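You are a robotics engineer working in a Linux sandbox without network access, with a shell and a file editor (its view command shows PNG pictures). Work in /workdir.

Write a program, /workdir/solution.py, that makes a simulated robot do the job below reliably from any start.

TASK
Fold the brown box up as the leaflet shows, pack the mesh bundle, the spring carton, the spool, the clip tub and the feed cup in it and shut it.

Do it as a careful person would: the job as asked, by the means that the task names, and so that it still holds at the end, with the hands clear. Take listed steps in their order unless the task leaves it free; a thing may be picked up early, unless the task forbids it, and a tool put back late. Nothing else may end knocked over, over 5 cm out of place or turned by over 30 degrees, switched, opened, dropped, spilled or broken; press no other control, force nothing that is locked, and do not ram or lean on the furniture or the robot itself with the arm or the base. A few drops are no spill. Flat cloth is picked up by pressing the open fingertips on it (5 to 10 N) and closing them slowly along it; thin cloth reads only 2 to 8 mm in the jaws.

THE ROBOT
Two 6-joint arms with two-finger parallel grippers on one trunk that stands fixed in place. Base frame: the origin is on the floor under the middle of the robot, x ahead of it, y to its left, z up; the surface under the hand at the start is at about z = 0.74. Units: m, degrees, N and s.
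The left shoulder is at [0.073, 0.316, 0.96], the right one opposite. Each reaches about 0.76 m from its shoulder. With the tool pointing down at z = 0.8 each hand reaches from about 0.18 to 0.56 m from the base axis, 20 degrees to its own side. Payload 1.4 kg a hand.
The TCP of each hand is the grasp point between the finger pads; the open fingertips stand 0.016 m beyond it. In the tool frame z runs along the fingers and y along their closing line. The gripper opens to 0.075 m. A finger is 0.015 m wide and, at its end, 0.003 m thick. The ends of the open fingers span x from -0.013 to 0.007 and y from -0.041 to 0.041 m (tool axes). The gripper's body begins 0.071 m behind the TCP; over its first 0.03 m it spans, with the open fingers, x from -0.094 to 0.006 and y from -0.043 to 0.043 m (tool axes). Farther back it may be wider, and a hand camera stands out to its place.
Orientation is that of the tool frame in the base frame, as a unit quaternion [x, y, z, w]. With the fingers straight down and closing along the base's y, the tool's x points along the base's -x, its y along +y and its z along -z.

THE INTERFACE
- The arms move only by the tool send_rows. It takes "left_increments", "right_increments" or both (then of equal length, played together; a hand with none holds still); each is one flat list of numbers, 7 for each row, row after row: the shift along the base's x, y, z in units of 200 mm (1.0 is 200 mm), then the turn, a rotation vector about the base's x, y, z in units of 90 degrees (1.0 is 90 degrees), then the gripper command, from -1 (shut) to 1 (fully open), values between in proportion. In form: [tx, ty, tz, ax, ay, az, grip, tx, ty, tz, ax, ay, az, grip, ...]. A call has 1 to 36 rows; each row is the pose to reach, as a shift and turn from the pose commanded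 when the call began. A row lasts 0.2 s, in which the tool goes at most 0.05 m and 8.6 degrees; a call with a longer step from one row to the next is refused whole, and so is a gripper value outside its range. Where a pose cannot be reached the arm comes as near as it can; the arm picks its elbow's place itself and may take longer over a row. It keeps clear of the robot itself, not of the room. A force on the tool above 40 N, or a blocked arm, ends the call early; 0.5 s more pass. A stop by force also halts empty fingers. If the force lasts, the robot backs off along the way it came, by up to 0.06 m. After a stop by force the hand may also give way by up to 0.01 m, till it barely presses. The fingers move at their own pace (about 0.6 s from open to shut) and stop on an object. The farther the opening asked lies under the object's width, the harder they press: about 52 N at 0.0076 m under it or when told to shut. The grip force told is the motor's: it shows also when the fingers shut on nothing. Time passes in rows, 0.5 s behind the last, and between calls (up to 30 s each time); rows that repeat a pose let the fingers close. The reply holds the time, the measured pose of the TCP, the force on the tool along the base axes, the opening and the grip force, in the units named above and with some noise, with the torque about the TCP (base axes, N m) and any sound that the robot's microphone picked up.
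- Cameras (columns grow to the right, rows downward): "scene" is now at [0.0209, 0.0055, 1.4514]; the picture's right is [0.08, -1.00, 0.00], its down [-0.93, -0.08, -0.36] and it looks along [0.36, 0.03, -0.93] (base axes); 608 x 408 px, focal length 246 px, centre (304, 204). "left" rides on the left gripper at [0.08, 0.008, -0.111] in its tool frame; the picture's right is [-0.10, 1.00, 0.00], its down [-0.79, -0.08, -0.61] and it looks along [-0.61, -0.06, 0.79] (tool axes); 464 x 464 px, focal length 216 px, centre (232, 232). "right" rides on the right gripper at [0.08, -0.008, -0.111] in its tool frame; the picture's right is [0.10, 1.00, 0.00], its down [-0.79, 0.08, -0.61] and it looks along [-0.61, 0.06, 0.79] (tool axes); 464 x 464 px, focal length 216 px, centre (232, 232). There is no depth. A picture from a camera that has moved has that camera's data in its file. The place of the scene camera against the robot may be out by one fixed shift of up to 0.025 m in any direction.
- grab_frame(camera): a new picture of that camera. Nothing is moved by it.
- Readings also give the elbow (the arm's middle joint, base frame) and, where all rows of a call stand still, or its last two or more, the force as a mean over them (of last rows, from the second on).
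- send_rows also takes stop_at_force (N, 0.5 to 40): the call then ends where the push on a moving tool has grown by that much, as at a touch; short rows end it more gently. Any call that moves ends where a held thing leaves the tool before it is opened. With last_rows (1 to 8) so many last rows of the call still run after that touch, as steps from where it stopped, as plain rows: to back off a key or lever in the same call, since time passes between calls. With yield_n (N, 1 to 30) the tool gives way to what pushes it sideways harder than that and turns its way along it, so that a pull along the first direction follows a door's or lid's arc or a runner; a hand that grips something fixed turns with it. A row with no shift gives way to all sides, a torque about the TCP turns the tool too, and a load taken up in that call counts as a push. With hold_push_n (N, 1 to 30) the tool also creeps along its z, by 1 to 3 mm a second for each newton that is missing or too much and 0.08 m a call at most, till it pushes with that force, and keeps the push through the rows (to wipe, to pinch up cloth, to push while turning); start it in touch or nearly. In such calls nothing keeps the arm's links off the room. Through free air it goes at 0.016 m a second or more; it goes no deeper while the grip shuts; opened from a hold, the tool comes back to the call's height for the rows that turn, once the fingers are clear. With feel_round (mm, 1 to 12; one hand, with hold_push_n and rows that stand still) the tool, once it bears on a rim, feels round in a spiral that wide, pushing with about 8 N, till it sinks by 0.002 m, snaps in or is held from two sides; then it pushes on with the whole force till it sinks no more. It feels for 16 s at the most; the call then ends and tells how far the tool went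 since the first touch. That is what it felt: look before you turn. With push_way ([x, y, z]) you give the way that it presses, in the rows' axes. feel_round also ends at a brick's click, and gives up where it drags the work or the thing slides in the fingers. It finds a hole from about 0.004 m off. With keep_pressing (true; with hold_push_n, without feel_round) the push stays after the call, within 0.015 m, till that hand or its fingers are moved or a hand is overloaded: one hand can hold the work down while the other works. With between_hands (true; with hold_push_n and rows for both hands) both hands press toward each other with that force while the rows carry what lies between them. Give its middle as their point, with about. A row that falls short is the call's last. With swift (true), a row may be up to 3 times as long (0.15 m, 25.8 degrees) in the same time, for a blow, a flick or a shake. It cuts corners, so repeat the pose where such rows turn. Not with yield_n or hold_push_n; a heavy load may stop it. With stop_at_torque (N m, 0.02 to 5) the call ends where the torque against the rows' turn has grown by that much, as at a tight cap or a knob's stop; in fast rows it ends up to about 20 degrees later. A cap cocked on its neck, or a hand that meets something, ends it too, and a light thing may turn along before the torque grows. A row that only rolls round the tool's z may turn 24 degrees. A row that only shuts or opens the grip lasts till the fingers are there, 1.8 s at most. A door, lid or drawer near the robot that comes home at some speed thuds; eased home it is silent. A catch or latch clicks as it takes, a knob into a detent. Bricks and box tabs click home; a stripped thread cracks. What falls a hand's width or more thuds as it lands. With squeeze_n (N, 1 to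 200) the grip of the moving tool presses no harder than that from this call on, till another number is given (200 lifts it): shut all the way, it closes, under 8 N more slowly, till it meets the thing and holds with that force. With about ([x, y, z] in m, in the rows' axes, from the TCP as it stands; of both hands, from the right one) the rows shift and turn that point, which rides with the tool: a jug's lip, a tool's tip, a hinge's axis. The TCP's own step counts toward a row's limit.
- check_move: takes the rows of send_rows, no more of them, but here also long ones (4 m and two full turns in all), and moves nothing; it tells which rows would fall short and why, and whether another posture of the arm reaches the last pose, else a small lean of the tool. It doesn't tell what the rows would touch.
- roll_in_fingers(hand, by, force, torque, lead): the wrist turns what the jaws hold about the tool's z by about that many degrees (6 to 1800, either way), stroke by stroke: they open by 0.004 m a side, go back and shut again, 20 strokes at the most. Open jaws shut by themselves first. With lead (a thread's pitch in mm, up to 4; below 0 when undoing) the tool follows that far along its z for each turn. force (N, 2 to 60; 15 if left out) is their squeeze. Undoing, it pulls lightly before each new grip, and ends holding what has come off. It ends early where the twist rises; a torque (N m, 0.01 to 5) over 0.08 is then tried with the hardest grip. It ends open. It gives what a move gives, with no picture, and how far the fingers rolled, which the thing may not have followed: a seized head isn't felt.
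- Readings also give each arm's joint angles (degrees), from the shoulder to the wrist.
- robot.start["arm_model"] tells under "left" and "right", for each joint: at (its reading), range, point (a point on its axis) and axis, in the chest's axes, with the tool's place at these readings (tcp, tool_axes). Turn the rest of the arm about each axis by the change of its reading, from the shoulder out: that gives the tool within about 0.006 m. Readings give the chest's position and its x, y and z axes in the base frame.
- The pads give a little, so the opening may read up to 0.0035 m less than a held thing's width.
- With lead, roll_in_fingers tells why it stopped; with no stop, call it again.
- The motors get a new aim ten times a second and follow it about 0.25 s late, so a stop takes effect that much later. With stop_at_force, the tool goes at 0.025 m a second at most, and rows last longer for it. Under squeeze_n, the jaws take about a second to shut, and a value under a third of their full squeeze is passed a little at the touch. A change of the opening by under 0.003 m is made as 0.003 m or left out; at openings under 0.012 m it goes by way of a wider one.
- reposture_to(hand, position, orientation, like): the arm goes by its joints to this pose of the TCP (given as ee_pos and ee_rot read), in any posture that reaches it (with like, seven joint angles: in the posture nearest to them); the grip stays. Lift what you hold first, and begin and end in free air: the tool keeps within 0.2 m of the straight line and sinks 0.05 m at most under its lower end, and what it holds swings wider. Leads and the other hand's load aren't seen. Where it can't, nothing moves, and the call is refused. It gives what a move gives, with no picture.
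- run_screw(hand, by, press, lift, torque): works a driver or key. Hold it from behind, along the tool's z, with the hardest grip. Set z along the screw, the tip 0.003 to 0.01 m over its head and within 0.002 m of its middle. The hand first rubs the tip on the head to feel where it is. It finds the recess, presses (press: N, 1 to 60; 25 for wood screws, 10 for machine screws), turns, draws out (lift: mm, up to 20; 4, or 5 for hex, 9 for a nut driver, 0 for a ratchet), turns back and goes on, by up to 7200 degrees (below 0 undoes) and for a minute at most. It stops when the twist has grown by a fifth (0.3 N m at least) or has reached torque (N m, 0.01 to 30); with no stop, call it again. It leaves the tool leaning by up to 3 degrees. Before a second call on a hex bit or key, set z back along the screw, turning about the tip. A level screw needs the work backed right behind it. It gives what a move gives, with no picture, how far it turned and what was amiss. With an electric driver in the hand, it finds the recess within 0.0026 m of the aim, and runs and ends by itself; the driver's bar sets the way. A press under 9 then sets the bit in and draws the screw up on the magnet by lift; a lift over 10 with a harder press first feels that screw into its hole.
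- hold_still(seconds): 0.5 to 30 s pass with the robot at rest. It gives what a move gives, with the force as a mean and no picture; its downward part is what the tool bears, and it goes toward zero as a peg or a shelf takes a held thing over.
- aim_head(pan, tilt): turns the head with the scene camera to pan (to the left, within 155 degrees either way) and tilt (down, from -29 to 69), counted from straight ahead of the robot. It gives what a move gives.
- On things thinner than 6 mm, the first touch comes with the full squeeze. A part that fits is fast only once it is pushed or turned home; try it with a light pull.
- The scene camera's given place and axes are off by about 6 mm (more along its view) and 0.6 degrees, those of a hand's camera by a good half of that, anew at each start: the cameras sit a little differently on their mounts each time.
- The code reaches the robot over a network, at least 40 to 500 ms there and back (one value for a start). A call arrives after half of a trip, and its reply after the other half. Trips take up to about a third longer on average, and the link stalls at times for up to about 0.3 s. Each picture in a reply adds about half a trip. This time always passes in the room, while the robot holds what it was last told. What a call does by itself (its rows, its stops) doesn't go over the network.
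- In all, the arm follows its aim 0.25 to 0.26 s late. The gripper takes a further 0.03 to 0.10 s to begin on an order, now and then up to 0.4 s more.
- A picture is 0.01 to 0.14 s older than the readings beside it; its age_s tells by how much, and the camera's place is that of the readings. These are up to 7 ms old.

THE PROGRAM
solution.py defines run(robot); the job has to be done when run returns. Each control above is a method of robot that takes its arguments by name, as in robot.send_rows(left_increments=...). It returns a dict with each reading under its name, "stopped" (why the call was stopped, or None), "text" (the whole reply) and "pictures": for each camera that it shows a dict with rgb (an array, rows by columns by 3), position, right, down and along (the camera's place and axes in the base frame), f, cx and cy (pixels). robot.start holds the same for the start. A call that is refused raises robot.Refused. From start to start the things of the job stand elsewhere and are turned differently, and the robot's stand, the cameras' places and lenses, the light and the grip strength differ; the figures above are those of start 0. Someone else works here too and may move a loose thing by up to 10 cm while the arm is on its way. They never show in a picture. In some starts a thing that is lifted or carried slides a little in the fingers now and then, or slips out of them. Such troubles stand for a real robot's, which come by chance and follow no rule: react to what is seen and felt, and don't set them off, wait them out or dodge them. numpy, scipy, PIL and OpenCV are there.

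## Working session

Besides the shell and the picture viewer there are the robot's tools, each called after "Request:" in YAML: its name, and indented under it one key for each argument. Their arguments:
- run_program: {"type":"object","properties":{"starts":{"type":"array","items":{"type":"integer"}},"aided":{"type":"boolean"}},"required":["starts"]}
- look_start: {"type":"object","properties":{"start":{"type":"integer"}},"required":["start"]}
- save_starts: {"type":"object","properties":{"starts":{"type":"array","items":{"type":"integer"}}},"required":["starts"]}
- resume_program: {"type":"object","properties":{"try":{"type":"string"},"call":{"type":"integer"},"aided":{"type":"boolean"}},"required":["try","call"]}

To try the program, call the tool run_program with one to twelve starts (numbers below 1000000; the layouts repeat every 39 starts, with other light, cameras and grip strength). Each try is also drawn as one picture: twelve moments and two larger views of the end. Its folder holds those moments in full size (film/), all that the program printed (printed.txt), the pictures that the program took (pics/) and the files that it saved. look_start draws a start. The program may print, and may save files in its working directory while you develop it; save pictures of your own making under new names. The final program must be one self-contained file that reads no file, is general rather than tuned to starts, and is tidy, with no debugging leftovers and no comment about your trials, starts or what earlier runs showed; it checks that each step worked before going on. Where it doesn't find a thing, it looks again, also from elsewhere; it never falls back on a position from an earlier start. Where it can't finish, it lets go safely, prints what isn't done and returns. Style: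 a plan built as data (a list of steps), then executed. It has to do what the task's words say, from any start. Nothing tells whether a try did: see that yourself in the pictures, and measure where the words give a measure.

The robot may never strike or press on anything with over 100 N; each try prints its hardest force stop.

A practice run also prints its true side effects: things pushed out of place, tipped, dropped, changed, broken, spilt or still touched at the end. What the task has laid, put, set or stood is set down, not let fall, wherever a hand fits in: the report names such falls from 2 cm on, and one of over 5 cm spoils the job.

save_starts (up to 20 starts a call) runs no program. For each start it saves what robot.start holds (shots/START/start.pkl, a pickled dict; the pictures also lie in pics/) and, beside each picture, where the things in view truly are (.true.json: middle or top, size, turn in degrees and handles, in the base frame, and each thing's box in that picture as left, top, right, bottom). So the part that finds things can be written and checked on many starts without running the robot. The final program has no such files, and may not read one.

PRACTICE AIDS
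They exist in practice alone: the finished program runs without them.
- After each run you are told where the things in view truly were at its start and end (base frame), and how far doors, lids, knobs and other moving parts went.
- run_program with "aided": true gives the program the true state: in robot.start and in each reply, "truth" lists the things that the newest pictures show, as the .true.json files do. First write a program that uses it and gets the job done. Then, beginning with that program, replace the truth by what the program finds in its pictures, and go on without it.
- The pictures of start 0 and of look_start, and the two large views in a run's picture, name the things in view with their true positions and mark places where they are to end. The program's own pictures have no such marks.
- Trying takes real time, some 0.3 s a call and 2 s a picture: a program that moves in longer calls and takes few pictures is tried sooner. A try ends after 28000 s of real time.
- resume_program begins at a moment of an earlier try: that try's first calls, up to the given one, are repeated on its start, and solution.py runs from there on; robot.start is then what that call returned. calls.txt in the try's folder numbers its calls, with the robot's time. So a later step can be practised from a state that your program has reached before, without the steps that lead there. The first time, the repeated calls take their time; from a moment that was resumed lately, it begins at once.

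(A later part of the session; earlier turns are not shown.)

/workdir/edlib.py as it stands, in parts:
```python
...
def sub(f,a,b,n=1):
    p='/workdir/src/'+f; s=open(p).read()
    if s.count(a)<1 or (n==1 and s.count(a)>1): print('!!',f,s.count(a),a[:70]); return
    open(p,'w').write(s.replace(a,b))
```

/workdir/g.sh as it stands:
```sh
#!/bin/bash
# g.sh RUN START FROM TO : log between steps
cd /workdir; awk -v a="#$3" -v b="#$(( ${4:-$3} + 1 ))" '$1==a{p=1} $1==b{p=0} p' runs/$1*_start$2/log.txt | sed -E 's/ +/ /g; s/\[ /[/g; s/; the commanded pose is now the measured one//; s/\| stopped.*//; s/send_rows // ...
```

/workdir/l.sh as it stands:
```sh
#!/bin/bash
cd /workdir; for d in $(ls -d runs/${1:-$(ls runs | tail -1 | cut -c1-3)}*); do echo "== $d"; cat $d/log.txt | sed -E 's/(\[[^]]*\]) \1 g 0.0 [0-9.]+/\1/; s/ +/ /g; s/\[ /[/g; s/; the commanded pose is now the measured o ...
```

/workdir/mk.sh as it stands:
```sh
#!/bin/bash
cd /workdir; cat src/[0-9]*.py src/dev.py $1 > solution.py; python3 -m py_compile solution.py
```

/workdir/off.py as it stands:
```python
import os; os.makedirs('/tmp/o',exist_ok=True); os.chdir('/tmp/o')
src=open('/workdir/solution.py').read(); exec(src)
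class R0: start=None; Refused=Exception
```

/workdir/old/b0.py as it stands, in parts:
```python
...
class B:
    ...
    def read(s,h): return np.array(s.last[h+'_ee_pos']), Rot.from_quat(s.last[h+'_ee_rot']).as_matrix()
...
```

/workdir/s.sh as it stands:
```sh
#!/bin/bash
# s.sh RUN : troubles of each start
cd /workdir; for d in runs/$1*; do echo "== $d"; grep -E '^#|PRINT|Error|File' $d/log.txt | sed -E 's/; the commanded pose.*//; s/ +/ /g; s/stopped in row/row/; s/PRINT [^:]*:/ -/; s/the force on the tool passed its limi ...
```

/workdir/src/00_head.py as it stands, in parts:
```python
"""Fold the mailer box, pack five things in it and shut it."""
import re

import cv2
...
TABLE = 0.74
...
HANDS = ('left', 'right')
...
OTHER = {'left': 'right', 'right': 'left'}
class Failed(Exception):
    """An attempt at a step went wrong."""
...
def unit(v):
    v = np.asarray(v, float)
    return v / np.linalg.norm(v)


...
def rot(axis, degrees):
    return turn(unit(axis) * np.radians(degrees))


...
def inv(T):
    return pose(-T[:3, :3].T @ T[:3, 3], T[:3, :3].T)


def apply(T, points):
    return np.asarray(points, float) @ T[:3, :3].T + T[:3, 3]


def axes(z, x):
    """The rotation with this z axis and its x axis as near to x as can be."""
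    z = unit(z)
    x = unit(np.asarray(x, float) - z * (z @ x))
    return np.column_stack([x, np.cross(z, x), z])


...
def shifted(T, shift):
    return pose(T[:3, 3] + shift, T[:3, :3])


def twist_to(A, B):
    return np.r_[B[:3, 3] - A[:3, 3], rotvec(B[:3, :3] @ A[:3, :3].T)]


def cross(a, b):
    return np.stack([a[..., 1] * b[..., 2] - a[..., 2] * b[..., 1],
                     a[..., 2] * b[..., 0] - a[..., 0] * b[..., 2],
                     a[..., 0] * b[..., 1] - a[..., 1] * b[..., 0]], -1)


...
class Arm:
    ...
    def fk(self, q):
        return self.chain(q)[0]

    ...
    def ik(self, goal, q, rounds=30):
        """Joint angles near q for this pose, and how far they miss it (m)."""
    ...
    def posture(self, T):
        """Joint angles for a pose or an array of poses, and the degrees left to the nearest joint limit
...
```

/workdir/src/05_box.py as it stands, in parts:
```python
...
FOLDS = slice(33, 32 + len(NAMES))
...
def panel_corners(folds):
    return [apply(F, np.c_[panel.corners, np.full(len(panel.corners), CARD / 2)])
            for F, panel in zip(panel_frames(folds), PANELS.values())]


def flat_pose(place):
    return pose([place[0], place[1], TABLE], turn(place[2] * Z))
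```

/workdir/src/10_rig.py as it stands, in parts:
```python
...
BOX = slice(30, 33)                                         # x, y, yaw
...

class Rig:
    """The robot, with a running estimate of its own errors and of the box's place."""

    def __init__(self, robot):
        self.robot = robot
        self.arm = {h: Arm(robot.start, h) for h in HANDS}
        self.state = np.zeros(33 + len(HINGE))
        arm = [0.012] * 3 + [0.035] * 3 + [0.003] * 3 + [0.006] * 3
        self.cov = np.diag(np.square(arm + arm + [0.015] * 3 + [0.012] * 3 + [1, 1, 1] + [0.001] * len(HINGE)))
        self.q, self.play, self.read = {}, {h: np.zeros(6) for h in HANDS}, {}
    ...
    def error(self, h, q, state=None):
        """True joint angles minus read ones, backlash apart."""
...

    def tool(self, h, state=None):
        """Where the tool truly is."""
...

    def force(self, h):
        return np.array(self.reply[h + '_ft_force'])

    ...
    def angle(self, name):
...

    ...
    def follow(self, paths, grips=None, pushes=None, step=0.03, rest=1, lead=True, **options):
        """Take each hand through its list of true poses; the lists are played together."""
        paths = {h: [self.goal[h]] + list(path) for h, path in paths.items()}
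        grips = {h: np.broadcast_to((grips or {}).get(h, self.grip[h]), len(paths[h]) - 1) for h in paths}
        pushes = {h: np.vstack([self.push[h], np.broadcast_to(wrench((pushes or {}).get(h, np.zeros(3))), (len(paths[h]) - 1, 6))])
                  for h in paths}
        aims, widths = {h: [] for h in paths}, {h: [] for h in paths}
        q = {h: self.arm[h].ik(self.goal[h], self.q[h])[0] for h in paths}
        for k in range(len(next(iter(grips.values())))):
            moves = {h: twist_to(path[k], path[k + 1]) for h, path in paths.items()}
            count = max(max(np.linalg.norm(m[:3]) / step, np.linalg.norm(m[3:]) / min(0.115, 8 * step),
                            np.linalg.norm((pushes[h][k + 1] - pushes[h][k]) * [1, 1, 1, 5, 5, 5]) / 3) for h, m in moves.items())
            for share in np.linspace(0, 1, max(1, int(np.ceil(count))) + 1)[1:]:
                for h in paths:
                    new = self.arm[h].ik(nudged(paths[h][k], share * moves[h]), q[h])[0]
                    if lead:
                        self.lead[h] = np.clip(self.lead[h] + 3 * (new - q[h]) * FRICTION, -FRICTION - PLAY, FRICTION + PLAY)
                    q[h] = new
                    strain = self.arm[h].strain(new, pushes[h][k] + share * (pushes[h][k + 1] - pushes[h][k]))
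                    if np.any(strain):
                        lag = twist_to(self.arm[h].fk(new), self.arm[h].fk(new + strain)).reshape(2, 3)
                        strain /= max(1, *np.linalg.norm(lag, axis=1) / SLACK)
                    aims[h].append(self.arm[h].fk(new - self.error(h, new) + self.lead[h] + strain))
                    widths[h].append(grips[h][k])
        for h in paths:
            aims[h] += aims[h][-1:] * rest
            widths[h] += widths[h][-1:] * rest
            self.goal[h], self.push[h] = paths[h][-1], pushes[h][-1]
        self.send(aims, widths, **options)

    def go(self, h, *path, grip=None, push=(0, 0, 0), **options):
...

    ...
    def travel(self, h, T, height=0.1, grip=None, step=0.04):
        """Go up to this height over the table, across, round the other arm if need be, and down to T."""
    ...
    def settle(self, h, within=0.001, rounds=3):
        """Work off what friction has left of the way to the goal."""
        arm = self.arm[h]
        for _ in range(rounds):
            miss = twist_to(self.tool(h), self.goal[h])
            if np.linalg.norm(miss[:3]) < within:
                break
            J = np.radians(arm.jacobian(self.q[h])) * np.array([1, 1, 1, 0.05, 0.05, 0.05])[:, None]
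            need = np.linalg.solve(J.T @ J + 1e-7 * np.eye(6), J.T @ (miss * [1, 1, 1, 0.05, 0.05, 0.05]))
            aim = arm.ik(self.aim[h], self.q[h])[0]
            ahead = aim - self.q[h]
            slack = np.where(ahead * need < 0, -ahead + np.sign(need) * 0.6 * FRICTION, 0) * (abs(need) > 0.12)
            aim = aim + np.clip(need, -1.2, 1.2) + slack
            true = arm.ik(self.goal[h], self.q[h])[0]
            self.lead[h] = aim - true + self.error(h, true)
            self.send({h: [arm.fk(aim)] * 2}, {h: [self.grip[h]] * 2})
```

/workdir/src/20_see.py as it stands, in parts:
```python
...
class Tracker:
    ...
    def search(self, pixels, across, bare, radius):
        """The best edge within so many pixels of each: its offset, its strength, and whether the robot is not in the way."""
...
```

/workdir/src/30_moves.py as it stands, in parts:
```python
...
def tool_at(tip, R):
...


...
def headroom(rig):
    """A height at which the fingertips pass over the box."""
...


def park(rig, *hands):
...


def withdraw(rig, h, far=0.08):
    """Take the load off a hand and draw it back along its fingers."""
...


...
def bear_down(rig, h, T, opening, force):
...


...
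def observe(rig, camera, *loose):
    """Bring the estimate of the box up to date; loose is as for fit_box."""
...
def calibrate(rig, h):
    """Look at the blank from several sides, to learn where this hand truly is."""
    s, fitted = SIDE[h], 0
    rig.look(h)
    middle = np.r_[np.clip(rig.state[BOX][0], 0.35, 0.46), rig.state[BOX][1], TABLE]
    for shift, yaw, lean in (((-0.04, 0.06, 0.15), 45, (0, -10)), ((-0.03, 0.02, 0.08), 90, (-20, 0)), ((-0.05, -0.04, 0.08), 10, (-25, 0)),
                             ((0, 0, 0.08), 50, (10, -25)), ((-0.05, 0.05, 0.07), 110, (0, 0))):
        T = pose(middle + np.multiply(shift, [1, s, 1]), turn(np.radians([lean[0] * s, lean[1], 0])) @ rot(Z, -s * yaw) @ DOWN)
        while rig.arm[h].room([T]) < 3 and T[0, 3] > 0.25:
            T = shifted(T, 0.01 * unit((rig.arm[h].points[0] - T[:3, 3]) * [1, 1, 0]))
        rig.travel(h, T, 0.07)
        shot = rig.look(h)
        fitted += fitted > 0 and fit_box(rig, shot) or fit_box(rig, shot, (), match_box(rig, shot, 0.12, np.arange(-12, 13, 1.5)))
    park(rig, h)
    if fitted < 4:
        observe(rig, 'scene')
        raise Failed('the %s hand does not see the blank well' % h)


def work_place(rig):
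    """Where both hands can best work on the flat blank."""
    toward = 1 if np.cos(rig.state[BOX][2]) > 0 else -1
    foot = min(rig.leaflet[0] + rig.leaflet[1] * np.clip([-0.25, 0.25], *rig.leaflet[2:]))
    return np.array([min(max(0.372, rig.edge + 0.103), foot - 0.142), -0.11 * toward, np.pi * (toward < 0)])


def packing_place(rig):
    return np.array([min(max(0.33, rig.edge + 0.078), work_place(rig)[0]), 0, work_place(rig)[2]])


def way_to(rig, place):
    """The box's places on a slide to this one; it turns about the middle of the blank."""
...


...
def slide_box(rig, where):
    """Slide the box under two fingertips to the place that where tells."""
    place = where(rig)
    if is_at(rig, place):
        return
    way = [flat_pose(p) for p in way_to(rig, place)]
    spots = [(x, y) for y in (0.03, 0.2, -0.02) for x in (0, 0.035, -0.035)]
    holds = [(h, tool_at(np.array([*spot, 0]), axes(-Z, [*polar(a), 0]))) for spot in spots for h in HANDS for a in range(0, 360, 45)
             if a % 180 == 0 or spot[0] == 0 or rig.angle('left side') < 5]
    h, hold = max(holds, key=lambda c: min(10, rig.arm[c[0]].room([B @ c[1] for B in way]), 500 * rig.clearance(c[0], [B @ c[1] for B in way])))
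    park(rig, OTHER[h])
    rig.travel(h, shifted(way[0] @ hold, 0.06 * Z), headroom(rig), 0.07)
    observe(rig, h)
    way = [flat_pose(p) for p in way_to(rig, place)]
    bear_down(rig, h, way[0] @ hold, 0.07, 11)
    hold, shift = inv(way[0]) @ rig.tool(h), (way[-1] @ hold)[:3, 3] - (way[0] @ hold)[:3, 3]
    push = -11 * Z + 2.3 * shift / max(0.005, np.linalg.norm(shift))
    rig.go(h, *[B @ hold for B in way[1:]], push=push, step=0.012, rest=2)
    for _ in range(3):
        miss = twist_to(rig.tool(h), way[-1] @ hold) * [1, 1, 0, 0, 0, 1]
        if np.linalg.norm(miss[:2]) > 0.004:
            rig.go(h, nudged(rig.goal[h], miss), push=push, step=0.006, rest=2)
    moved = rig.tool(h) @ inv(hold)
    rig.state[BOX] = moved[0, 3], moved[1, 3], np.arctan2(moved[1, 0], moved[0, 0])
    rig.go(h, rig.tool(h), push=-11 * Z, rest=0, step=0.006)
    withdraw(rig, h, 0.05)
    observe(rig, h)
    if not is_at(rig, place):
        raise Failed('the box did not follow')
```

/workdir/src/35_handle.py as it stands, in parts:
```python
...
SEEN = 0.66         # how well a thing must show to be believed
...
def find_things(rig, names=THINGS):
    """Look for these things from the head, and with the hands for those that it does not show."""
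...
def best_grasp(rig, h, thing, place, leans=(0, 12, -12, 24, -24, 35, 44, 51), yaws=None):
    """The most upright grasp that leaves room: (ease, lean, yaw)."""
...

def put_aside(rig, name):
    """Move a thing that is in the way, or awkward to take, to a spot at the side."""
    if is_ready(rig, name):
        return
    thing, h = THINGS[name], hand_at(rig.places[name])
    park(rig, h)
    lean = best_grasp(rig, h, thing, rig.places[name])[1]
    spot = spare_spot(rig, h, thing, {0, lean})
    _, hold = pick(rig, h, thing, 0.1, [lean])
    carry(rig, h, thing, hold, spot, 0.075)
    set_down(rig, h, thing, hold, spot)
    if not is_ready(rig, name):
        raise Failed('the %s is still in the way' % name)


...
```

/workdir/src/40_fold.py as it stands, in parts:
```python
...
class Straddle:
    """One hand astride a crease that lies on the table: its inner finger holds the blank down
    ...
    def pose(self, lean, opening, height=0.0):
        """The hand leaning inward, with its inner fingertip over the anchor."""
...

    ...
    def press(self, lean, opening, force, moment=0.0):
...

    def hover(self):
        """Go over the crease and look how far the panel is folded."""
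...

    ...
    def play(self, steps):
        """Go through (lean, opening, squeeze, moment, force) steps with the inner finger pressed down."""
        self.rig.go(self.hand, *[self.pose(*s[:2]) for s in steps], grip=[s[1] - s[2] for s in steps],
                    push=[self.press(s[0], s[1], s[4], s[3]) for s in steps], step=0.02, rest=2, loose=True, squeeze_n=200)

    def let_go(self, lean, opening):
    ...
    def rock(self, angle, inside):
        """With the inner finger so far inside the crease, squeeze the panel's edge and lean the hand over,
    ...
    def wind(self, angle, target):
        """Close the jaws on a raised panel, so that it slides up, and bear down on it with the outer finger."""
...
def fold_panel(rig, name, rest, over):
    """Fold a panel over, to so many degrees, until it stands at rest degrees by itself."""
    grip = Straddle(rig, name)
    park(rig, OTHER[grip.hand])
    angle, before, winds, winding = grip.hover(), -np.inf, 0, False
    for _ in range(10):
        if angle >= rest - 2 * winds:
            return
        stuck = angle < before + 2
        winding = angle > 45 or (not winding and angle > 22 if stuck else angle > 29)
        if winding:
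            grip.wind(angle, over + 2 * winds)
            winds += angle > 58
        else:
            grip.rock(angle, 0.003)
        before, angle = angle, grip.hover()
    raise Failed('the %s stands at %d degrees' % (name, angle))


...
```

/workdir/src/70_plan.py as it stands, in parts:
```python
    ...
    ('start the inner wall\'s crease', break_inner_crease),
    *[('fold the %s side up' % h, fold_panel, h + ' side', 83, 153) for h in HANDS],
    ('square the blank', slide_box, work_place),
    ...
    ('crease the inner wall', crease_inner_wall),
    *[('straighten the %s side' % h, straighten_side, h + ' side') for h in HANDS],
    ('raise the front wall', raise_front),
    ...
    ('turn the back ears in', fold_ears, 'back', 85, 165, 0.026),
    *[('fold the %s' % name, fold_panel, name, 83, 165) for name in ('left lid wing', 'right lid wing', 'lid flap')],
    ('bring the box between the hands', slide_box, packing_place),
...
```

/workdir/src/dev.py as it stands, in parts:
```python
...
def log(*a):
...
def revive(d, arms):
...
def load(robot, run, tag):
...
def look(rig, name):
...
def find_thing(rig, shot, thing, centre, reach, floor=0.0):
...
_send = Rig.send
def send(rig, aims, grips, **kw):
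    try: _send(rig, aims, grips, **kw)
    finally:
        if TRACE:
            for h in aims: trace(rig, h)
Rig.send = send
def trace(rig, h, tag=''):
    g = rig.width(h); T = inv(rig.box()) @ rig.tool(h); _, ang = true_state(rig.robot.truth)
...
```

```bash
cd /workdir && ./s.sh 096; for s in 0 4 14; do ./g.sh 096 $s 10 12; done
```

```text
== runs/096_start0
#11 fold the left side up @131 t274
  - row 26 (left hand): the arm was blocked (hand on something outside)
#13 square the blank @281 t633
  - the box did not follow
  - the box did not follow
  - the box did not follow
  - the box did not follow
  - square the blank; turn the front ears in; crease the inner wall; straighten the left side; straighten the 
#end @337 t754 pics 54
== runs/096_start14
#6 get the spool out of the way @62 t121
  - no way to take the spool
  - no way to take the spool
  - no way to take the spool
  - no way to take the spool
  - get the spool out of the way; get the clip tub out of the way; get the feed cup out of the way; square the
#end @73 t132 pics 28
== runs/096_start4
#6 get the spool out of the way @50 t96
  - the spool slipped out
#11 fold the left side up @156 t298
  - out of reach
  - out of reach
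  - out of reach
  - out of reach
  - fold the left side up; fold the right side up; square the blank; turn the front ears in; crease the inner 
#end @202 t380 pics 43
19:38
#10 start the inner wall's crease @92 t186
 94 l 120 0.83 (373 116 183) e[2 5 0.7] IW=0/-0
 120 l 127 0.84 (373 119 183) e[2 5 0.9] IW=10/13
 131 l 127 0.85 (372 121 183) e[2 5 0.8] IW=19/22
#11 fold the left side up @131 t274
 133 l 133 0.92 (375 122 183) e[4 5 1.0] LS=-2/0
 147 l 129 0.91 (377 122 182) e[5 5 1.2] LS=1/2
 161 l 125 0.89 (380 123 182) e[4 6 1.1] LS=13/16
 175 l 121 0.92 (381 123 182) e[4 5 1.1] LS=29/30
 ! 182 ['stopped in row 26 (left hand): the arm was blocked (hand on something outside)'] 
 PRINT fold the left side up: stopped in row 26 (left hand): the arm was blocked (hand on something outside)
 188 s NOFIT 56 0.17 (381 123 182) e[27 -145 -13.3] LS=29/71
 188 s 304 0.92 (372 270 195) e[18 3 0.2]
 190 l 85 0.69 (360 268 195) e[6 0 0.0] LS=81/71
 210 l 90 0.96 (354 273 197) e[3 7 -0.1] LS=78/75
 221 l 96 0.96 (352 274 198) e[-1 6 0.7] LS=79/79
 232 l 105 0.65 (355 275 197) e[1 7 0.4] LS=85/82
#12 fold the right side up @232 t513
 234 l 95 0.85 (354 271 198) e[-0 4 1.1] RS=3/1
 248 l 93 0.86 (354 272 199) e[-1 4 0.9] RS=18/16
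 259 l 89 0.88 (352 272 199) e[-1 4 1.1] RS=32/30
 270 l 106 0.92 (351 272 199) e[-1 5 1.1] RS=76/74
 281 l 105 0.95 (350 271 199) e[-2 4 1.2] RS=82/80 RFE=0/-5 RBE=-0/-5
#10 start the inner wall's crease @125 t220
 129 r 131 0.86 (360 -113 -0) e[-1 -16 -0.7] IW=-1/0
 142 r 122 0.85 (359 -113 0) e[-2 -16 -0.7] IW=9/13
 156 r 129 0.86 (359 -114 0) e[-1 -16 -0.7] IW=22/24
#11 fold the left side up @156 t298
 158 r 114 0.9 (359 -111 -0) e[-2 -13 -0.9] LS=5/0
 ! 166 ["right hand out of reach, approached as far as the arm can: row 6 (row 6: the arm would meet the robot's body; short by 0.009 m and 1.0 degrees)"] | None
 PRINT fold the left side up: out of reach
 172 s 337 0.99 (358 -112 -0) e[-2 -13 -1.0]
 174 r 104 0.85 (358 -112 -0) e[-3 -13 -0.9] LS=21/0
 ! 175 ["right hand out of reach, approached as far as the arm can: row 2 (row 2: the arm would meet the robot's body; short by 0.004 m and 0.0 degrees)"] | None
 PRINT fold the left side up: out of reach
 181 s 337 0.99 (358 -112 -0) e[-2 -13 -0.9]
 183 r 101 0.85 (358 -113 -0) e[-3 -13 -0.9] LS=23/0
 ! 188 ["right hand out of reach, approached as far as the arm can: row 8 (row 8: the arm would meet the robot's body; short by 0.003 m and 1.0 degrees)"] | None
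 PRINT fold the left side up: out of reach
 194 s 337 0.99 (358 -112 -0) e[-2 -13 -0.9]
 196 r 116 0.91 (358 -112 -0) e[-2 -13 -0.9] LS=3/0
 ! 197 ["right hand out of reach, approached as far as the arm can: row 3 (row 3: the arm would meet the robot's body; short by 0.021 m and 0.0 degrees)"] | None
 PRINT fold the left side up: out of reach
 PRINT Not done: fold the left side up; fold the right side up; square the blank; turn the front ears in; crease the inner wall; straighten the left side; straighten the 
#end @202 t380 pics 43
```

```bash
cd /workdir && ./g.sh 096 0 13 | head -12; sed -n 176,184p runs/096_start0/calls.txt | tr '\n' ';'; cat > /tmp/t.py <<'E'
exec(open('/workdir/off.py').read())
import builtins; P=builtins.print
def sim(f,name,fn,dx=0):
    d,arms,*_=pickle.load(open(f,'rb')); rig=revive(d,arms); rig.state[30]+=dx
    out=[]
    def send(aims,grips,**k):
        for h in aims:
            for T,g in zip(aims[h],grips[h]): out.append((h,T,g,rig.goal[h]))
            rig.aim[h]=aims[h][-1]; rig.grip[h]=grips[h][-1]; rig.reply[h+'_grip_width']=grips[h][-1]; rig.reply[h+'_grasp_force']=0
            q=rig.arm[h].ik(rig.goal[h],rig.q[h])[0]; rig.q[h]=q-rig.error(h,q); rig.play[h]*=0
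            out.append(None)
    rig.send=send; s=Straddle(rig,name); fn(s); return rig,s,out
rig,s,out=sim('/workdir/runs/096_start0/ob_0175.pkl','left side',lambda s:s.wind(29,153))
h=s.hand; q=rig.q[h]; n=0
for o in out:
    if o is None: n=0; P('--'); continue
    n+=1; q2,room=rig.arm[h].posture(o[1])
    if n%3==2 or n>22: P(n,o[1][:3,3]*1000,q2,round(room),round(o[2]*1000))
P(rig.arm[h].low,rig.arm[h].high)
E
python3 /tmp/t.py | sed -E 's/ +/ /g' | tail -42
```

```text
#13 square the blank @281 t633
 283 l 87 0.82 (350 270 199) e[-1 3 1.0] RFE=0/-5 RBE=-0/-5 LS=85/82
 292 l NOFIT 14 0.15 (377 104 180) e[16 -10 -9.7] RFE=0/-5 RBE=-0/-5 LS=85/81
 292 l 89 0.9 (365 116 190) e[4 2 0.8] RFE=0/-5 RBE=-0/-5
 PRINT square the blank: the box did not follow
 296 s 342 0.99 (362 116 191) e[2 2 0.8] RFE=0/-5
 298 l 96 0.83 (364 116 191) e[3 2 1.0] RFE=0/-5 RBE=-0/-5 LS=85/81
 306 l NOFIT 20 0.18 (375 109 -180) e[15 1 -9.7] RBE=-0/-5 LS=85/81
 306 l 81 0.85 (361 110 -170) e[1 1 0.5] RBE=-0/-5
 PRINT square the blank: the box did not follow
 310 s 343 0.99 (361 110 -169) e[1 2 0.6] RFE=0/-5
 312 l 96 0.83 (363 110 -169) e[4 2 0.8] RFE=-0/-5 RBE=-0/-5 LS=85/81
176 392.7 s send_rows;177 394.0 s send_rows;178 395.3 s send_rows;179 396.6 s send_rows;180 399.4 s send_rows;181 400.7 s send_rows;182 408.1 s send_rows;183 409.6 s send_rows;184 411.4 s send_rows;2 [474.3 113.1 803.5] [ 28. 53.8 66.1 60.8 86.5 -64.5] 27 75
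5 [474.1 113.3 761.2] [ 28. 57.6 69.1 54. 86.5 -64.5] 34 75
--
2 [474. 113.3 755.8] [ 28. 58.1 69.4 53.2 86.5 -64.5] 35 75
5 [464.6 115.3 735.3] [ 28. 60.3 70.4 52.1 85.6 -64.6] 36 75
8 [449.3 119. 709.4] [ 28. 63. 71.7 50.9 84.3 -64.7] 37 75
--
2 [462. 116.7 698.5] [ 28. 64.1 72. 46.5 85.6 -65.1] 42 75
--
2 [454.3 118. 701.9] [ 28.9 60.6 78.5 41.7 87. -64. ] 46 65
5 [447. 118.7 702.3] [ 29.1 59.7 80.2 41.4 86.8 -63.7] 47 56
8 [426.1 123.9 711.8] [ 30.8 53. 91.9 34. 89. -61.6] 54 48
11 [396.2 133.8 715.5] [ 34.1 44.5 109.9 18.5 94.6 -58.9] 59 43
14 [371.2 144. 706.8] [ 38. 41.2 124.6 1.3 101.2 -57.7] 50 36
17 [355.6 151.8 692.6] [ 40.1 42.9 130.4 -7.6 104.3 -57.7] 45 25
20 [352.7 152.1 690.6] [ 40.4 43.1 130.7 -8. 104.3 -57.4] 44 18
23 [351.2 151.8 690.1] [ 40.6 43.1 131. -8.3 104.3 -57.1] 44 13
24 [350.6 151.8 689.7] [ 40.7 43.2 131.1 -8.4 104.3 -57. ] 44 11
25 [350.6 151.8 689.7] [ 40.7 43.2 131.1 -8.4 104.3 -57. ] 44 11
26 [350.6 151.8 689.7] [ 40.7 43.2 131.1 -8.4 104.3 -57. ] 44 11
--
2 [361.1 146.1 700.7] [ 37.8 41.6 124.9 2.4 99.2 -56.8] 50 33
5 [397.5 134.4 717.5] [ 34.9 42.6 114.4 12.1 97. -58.5] 59 33
8 [432.9 128.9 726.2] [ 31.8 46.5 102.2 22.2 94.3 -61.4] 57 75
11 [467.5 119.5 718.3] [ 27.8 60.4 74.4 45.8 86.6 -64.9] 42 75
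--
2 [471.8 118.3 731.9] [ 27.8 59. 73.7 47.1 86.9 -64.9] 41 75
5 [477.5 116.9 752.4] [ 27.8 56.8 72.8 49.1 87.4 -64.7] 39 75
--
[-148. -88. 2. -88. 2. -118.] [173. 118. 175. 88. 178. 118.]
```

```bash
cd /workdir && cat >> /tmp/t.py <<'E'
P('=====')
for f,n in (('096_start4/ob_0158','left side'),('096_start0/ob_0234','right side')):
  for fn in (lambda s:s.rock(0,0.003), lambda s:s.wind(30,153)):
    rig,s,out=sim(f'/workdir/runs/{f}.pkl',n,fn)
    body=np.array([(x,y,z) for x in (-.094,.006) for y in (-.06,.06) for z in (-.071,-.12)])
    calls=[[]]
    for o in out:
        if o is None: calls.append([])
        else: calls[-1].append((apply(o[1],body)[:,0].min(),o[1][0,3],np.degrees(np.arcsin(o[1][0,2])),np.degrees(np.arcsin(o[1][0,0]))))
    P(f,s.hand,s.way,round(rig.state[30]*1000),' '.join('%.0f/%.0f/%.0f/%.0f'%(m[0]*1000,m[1]*1000,m[2],m[3]) for m in [min(c) for c in calls if c]))
E
python3 /tmp/t.py | sed -n '/=====/,$p'
```

```text
=====
096_start4/ob_0158 right -1 359 168/230/1/-5 155/211/-3/-5 157/214/-3/-5 164/223/-1/-5 139/187/-9/-6 139/187/-9/-6 155/205/-8/-6 155/207/-6/-6 157/211/-5/-6
096_start4/ob_0158 right -1 359 184/246/1/-5 171/227/-4/-5 158/206/-9/-6 165/211/-11/-6 172/223/-7/-6 175/228/-6/-6
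096_start0/ob_0234 left 1 355 176/244/4/-13 166/225/0/-13 167/228/0/-13 172/236/2/-13 147/199/-6/-13 147/199/-6/-13 163/217/-4/-13 165/221/-3/-13 168/225/-2/-13
096_start0/ob_0234 left 1 355 192/259/3/-13 181/239/-1/-13 165/217/-6/-13 173/223/-8/-14 181/236/-4/-13 184/240/-3/-13
```

```bash
cd /workdir && cat > e.py <<'E'
def run(robot):
    d,arms,*_=pickle.load(open('/workdir/runs/096_start4/ob_0158.pkl','rb'))
    for dyaw in (0,8,-8):
      for fn in (lambda s:s.rock(0,0.003), lambda s:s.wind(30,153)):
        import copy
        rig=revive(copy.deepcopy(d),arms); out=[[]]; rig.state[32]+=np.radians(dyaw); aim0=rig.aim['right']
        def send(aims,grips,**k):
            for h in aims:
                out[-1]+=list(zip(aims[h],grips[h])); out.append([])
                rig.aim[h]=aims[h][-1]; rig.grip[h]=grips[h][-1]; rig.reply[h+'_grip_width']=grips[h][-1]; rig.reply[h+'_grasp_force']=0
                q=rig.arm[h].ik(rig.goal[h],rig.q[h])[0]; rig.q[h]=q-rig.error(h,q); rig.play[h]*=0
        rig.send=send; s=Straddle(rig,'left side'); fn(s); res=[]
        body=np.array([(x,y,z) for x in (-.094,.006) for y in (-.06,.06) for z in (-.071,-.12)])
        for c in out:
            if not c: continue
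            T,g=min(c,key=lambda o:apply(o[0],body)[:,0].min())
            dx=np.arange(0.06,-0.041,-0.004)
            rows=[float(v) for x in dx for v in np.r_[twist_to(aim0, shifted(T,x*X)) / np.repeat([0.2, np.pi / 2], 3),g/0.0375-1]]
            r=robot.check_move(right_increments=rows); m=re.search(r"rows? (\d+)", r['text'])
            res.append(f"{apply(T,body)[:,0].min()*1000:.0f}:{dx[int(m.group(1))-1]*1000+4 if m else -99:.0f}")
        log(dyaw,*res)
E
./mk.sh e.py
```

```text
(no output)
```

Request:
resume_program:
  try: "096_start4"
  call: 158

```text
start 4: the program ran to its end; ended at 312 s after 45 calls; force stops 0; side effects: none; picture: runs/097_start4/film.png
truly, at the start (base frame, m): brown box middle [0.286, -0.059, 0.741], turned -4.0 degrees; mesh bundle middle [0.301, 0.34, 0.75], turned 115.0 degrees; brown box inside top [0.286, -0.058, 0.743], turned -4.0 degrees; spring carton middle [0.361, -0.518, 0.753], turned 166.0 degrees; spool middle [0.393, 0.386, 0.752], turned -105.0 degrees; clip tub middle [0.451, 0.272, 0.754], turned -94.0 degrees; feed cup middle [0.415, -0.327, 0.755], turned 109.0 degrees; brown box lid middle [0.302, 0.151, 0.741], turned to 0.0 degrees (shut 90.0, open 0.0); brown box right lid wing middle [0.405, 0.146, 0.741], turned to 0.0 degrees (shut 90.0, open 0.0); brown box lid flap middle [0.309, 0.25, 0.741], turned to 0.0 degrees (shut 90.0, open 0.0); brown box back wall middle [0.294, 0.049, 0.741], turned to -0.0 degrees (shut 90.0, open 0.0); brown box left lid wing middle [0.199, 0.162, 0.741], turned to 0.0 degrees (shut 90.0, open 0.0); brown box right back ear middle [0.406, 0.039, 0.741], turned to 0.0 degrees (shut 90.0, open 0.0); brown box front wall middle [0.278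, -0.167, 0.741], turned to -0.0 degrees (shut 90.0, open 0.0); brown box wall top middle [0.276, -0.192, 0.741], turned to -0.0 degrees (shut 90.0, open 0.0); brown box right front ear middle [0.39, -0.178, 0.741], turned to -0.0 degrees (shut 90.0, open 0.0)
truly, at the end (base frame, m): brown box middle [0.361, -0.098, 0.742], turned 1.0 degrees; mesh bundle middle [0.485, 0.397, 0.75], turned -178.0 degrees; brown box inside top [0.361, -0.096, 0.743], turned 1.0 degrees; spool middle [0.386, 0.396, 0.752], turned -114.0 degrees; clip tub middle [0.315, 0.393, 0.754], turned -94.0 degrees; brown box left side middle [0.248, -0.099, 0.742], turned to 0.3 degrees (shut 90.0, open 0.0); brown box left front ear middle [0.249, -0.21, 0.742], turned to 0.0 degrees (shut 90.0, open 0.0); brown box left back ear middle [0.247, 0.008, 0.742], turned to 0.2 degrees (shut 90.0, open 0.0); brown box front wall middle [0.362, -0.206, 0.742], turned to -0.4 degrees (shut 90.0, open 0.0); brown box back wall middle [0.36, 0.01, 0.742], turned to 0.1 degrees (shut 90.0, open 0.0); brown box wall top middle [0.363, -0.231, 0.742], turned to 0.1 degrees (shut 90.0, open 0.0); brown box inner wall middle [0.363, -0.254, 0.75], turned to 23.7 degrees (shut 90.0, open 0.0); brown box right side middle [0.474, -0.096, 0.742], turned to 0.2 degrees (shut 90.0, open 0.0); brown box left lid wing middle [0.255, 0.115, 0.742], turned to 0.0 degrees (shut 90.0, open 0.0); brown box right front ear middle [0.475, -0.207, 0.742], turned to 0.0 degrees (shut 90.0, open 0.0); brown box lid middle [0.358, 0.113, 0.741], turned to 0.0 degrees (shut 90.0, open 0.0)
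truly, parts that move: brown box lid turns from 90 (shut) to 0 (open) degrees: 0 at the start, 0 to 0 on the way, 0 at the end; brown box right lid wing turns from 90 (shut) to 0 (open) degrees: 0 at the start, 0 to 0 on the way, 0 at the end; brown box lid flap turns from 90 (shut) to 0 (open) degrees: 0 at the start, 0 to 0 on the way, 0 at the end; brown box back wall turns from 90 (shut) to 0 (open) degrees: -0 at the start, -0 to 0.1 on the way, 0.1 at the end; brown box left lid wing turns from 90 (shut) to 0 (open) degrees: 0 at the start, 0 to 0 on the way, 0 at the end; brown box right back ear turns from 90 (shut) to 0 (open) degrees: 0 at the start, 0 to 0.3 on the way, 0.3 at the end; brown box front wall turns from 90 (shut) to 0 (open) degrees: -0 at the start, -0.5 to -0 on the way, -0.4 at the end; brown box wall top turns from 90 (shut) to 0 (open) degrees: -0 at the start, -1.1 to 4.4 on the way, 0.1 at the end
```

```bash
cd /workdir && ./l.sh
```

```text
== runs/097_start4
0 168:-4 155:12 157:12 164:4 139:28 139:28 155:12 155:12 157:12
0 184:-20 171:-4 158:12 165:4 172:-4 175:-8
8 165:-0 151:16 153:16 160:8 135:36 135:36 151:16 152:16 155:12
8 184:-20 170:-4 157:12 164:8 170:-0 173:-4
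-8 168:-4 157:8 159:8 165:4 143:24 143:24 158:8 157:12 159:8
-8 185:-20 173:-4 161:8 169:-0 174:-8 177:-8
19:41
```

```bash
cd /workdir
python3 - <<'E'
exec(open('/workdir/edlib.py').read())
sub('10_rig.py',"""class Rig:
""","""def off_the_plate(aim):
    \"\"\"The aim moved ahead, if need be, till the robot no longer takes the hand for too near its own plate.\"\"\"
    body = apply(aim, [(x, y, z) for x in (-0.094, 0.006) for y in (-0.06, 0.06) for z in (-0.071, -0.12)])
    return shifted(aim, max(0, 0.171 - body[:, 0].min() - max(0, body[:, 2].min() - 0.9)) * X)


class Rig:
""")
sub('10_rig.py',"aims[h].append(self.arm[h].fk(new - self.error(h, new) + self.lead[h] + strain))","aims[h].append(off_the_plate(self.arm[h].fk(new - self.error(h, new) + self.lead[h] + strain)))")
sub('10_rig.py',"self.send({h: [arm.fk(aim)] * 2}","self.send({h: [off_the_plate(arm.fk(aim))] * 2}")
s=open('/workdir/src/30_moves.py').read()
a=s.index("def work_place"); b=s.index("def packing_place")
s=s[:a]+'''def facing(rig):
    """1 when the lid lies to the robot's left, else -1."""
    return 1 if np.cos(rig.state[BOX][2]) > 0 else -1


def named(rig, name):
    """The panel that 'near' or 'far' in its name stands for."""
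    near, far = HANDS[::facing(rig)]
    return name.replace('near', near).replace('far', far)


def work_place(rig):
    """Where both hands can best work on the blank. It stays short of the leaflet, with room for a finger
    beyond the far side or wing while that is the next to be folded."""
    toward, rim = facing(rig), np.vstack(panel_corners(rig.state[FOLDS]))
    if rig.angle(named(rig, 'far side')) < 45:
        rim = np.vstack([rim, [toward * 0.148, 0, 0]])
    elif rig.angle('front wall') > 80 and rig.angle(named(rig, 'far lid wing')) < 45:
        rim = np.vstack([rim, [toward * 0.135, 0.215, 0]])
    x, y = toward * rim[:, 0], toward * (rim[:, 1] - 0.11)
    foot, skew, right, left = rig.leaflet
    room = foot + skew * y - x - 0.005 + np.maximum(0, np.maximum(right - y, y - left) - 0.03)
    return np.array([min(max(0.39, rig.edge + 0.103), room.min()), -0.11 * toward, np.pi * (toward < 0)])


'''+s[b:]
s=s.replace("rig.edge + 0.078), work_place(rig)[0])","rig.edge + 0.078), work_place(rig)[0])")
a=s.index("    way = [flat_pose(p) for p in way_to(rig, place)]\n    bear_down"); b=s.index("    for _ in range(3):\n        miss = twist_to(rig.tool(h), way[-1]")
s=s[:a]+'''    way = [flat_pose(p) for p in way_to(rig, place)]
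    bear_down(rig, h, way[0] @ hold, 0.075, 19)
    hold = inv(way[0]) @ rig.tool(h)
    path = [B @ hold for B in way]
    way_round = twist_to(path[0], path[-1])
    if np.linalg.norm(way_round[:2]) < 0.35 * abs(way_round[5]):
        path = [shifted(T, 0.02 * swing * Y) for T, swing in zip(path, (0, 1, 0, -1, 0, 1, 0.5, 0))]
    pushes = [3.8 * shift / max(0.002, np.linalg.norm(shift)) - 19 * Z for shift in np.diff([T[:3, 3] for T in path], axis=0)]
    push = pushes[-1]
    rig.go(h, *np.repeat(path, 2, 0)[1:-1], push=np.repeat(pushes, 2, 0), step=0.012, rest=2)
'''+s[b:]
s=s.replace("rig.go(h, rig.tool(h), push=-11 * Z, rest=0, step=0.006)\n    withdraw(rig, h, 0.05)","rig.go(h, rig.tool(h), push=-19 * Z, rest=0, step=0.006)\n    withdraw(rig, h, 0.06)")
s=s.replace("headroom(rig), 0.07)\n    observe(rig, h)","headroom(rig), 0.075)\n    observe(rig, h)")
open('/workdir/src/30_moves.py','w').write(s)
sub('40_fold.py','''        self.rig.go(self.hand, *[self.pose(*s[:2]) for s in steps], grip=[s[1] - s[2] for s in steps],
                    push=[self.press(s[0], s[1], s[4], s[3]) for s in steps], step=0.02, rest=2, loose=True, squeeze_n=200)
''','''        with contextlib.suppress(Failed):
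            self.rig.go(self.hand, *[self.pose(*s[:2]) for s in steps], grip=[s[1] - s[2] for s in steps],
                        push=[self.press(s[0], s[1], s[4], s[3]) for s in steps], step=0.02, rest=2, loose=True, squeeze_n=200)
''')
sub('40_fold.py','with the inner finger pressed down."""','with the inner finger pressed down.\n        If the arm is stopped, the stroke ends there."""')
sub('00_head.py',"import re\n","import contextlib\nimport re\n")
sub('40_fold.py',"""    grip = Straddle(rig, name)
    park(rig, OTHER[grip.hand])
    angle, before""","""    slide_box(rig, work_place)
    grip = Straddle(rig, named(rig, name))
    park(rig, OTHER[grip.hand])
    angle, before""")
sub('40_fold.py',"""    grip = Straddle(rig, name)
    park(rig, OTHER[grip.hand])
    grip.wind(grip.hover(), 98)
    if grip.hover() < 74:
        raise Failed('the %s stands at %d degrees' % (name, rig.angle(name)))""","""    grip = Straddle(rig, named(rig, name))
    park(rig, OTHER[grip.hand])
    grip.wind(grip.hover(), 98)
    if grip.hover() < 74:
        raise Failed('the %s stands at %d degrees' % (name, rig.angle(grip.name)))""")
sub('70_plan.py',"""    *[('fold the %s side up' % h, fold_panel, h + ' side', 83, 153) for h in HANDS],""","""    *[('fold the %s up' % name, fold_panel, name, 83, 153) for name in ('far side', 'near side')],""")
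sub('70_plan.py',"""    *[('straighten the %s side' % h, straighten_side, h + ' side') for h in HANDS],""","""    *[('straighten the %s' % name, straighten_side, name) for name in ('far side', 'near side')],""")
sub('70_plan.py',"('left lid wing', 'right lid wing', 'lid flap')","('far lid wing', 'near lid wing', 'lid flap')")
sub('35_handle.py',"""def put_aside(rig, name):""","""def rake(rig, h, thing):
    \"\"\"Draw a thing that is too far off to be grasped nearer, with the fingertips on its top.\"\"\"
    def way(lean, swing, side):
        top = np.r_[rig.places[thing.name][:2], TABLE + thing.height]
        out = unit((top - rig.arm[h].points[0]) * [1, 1, 0])
        across = rot(Z, swing) @ np.cross(Z, out)
        R = rot(across, -lean) @ axes(-Z, side * across)
        return [tool_at(top + shift, R) for shift in (0.04 * Z - 0.05 * out, 0.015 * Z, 0 * Z, -0.08 * out, 0.05 * Z - 0.13 * out)]
    best = max([(lean, swing, side) for lean in (45, 55, 62) for swing in (0, 15, -15, 30, -30) for side in (1, -1)], key=lambda c: rig.ease(h, way(*c)))
    rig.travel(h, way(*best)[0], 0.1, 0.075)
    seen, shows = find_thing(rig, rig.look(h), thing, rig.places[thing.name], 0.13)
    if shows > SEEN:
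        rig.places[thing.name] = seen
    _, over, on, near, away = way(*best)
    rig.go(h, over, grip=0.0, step=0.012, rest=2)
    rig.settle(h, 0.002)
    rig.go(h, on, on, near, push=[np.zeros(3), -5 * Z, -5 * Z], step=0.008, rest=2)
    rig.go(h, near, shifted(near, 0.015 * Z), away, step=0.012)
    find_things(rig, [thing.name])


def put_aside(rig, name):""")
sub('35_handle.py',"""    park(rig, h)
    lean = best_grasp(rig, h, thing, rig.places[name])[1]
""","""    park(rig, h)
    for _ in range(3):
        ease, lean, _ = best_grasp(rig, h, thing, rig.places[name])
        if ease > 0 or np.linalg.norm(rig.places[name][:2] - rig.arm[h].points[0][:2]) < 0.5:
            break
        rake(rig, h, thing)
""")
sub('dev.py',"""    try: _send(rig, aims, grips, **kw)
    finally:
""","""    try: _send(rig, aims, grips, **kw)
    finally:
        for h in aims:
            m = twist_to(rig.read[h], aims[h][-1]); a, b = np.linalg.norm(m[:3]) * 1000, np.degrees(np.linalg.norm(m[3:]))
            if a > 122 or b > 23: log(f'   lag {rig.robot.n} {a:.0f} {b:.0f}', np.round(np.linalg.norm(rig.force(h))))
""")
E
echo "def run(robot): dev_run(robot)" > e.py; ./mk.sh e.py
```

```text
(no output)
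```

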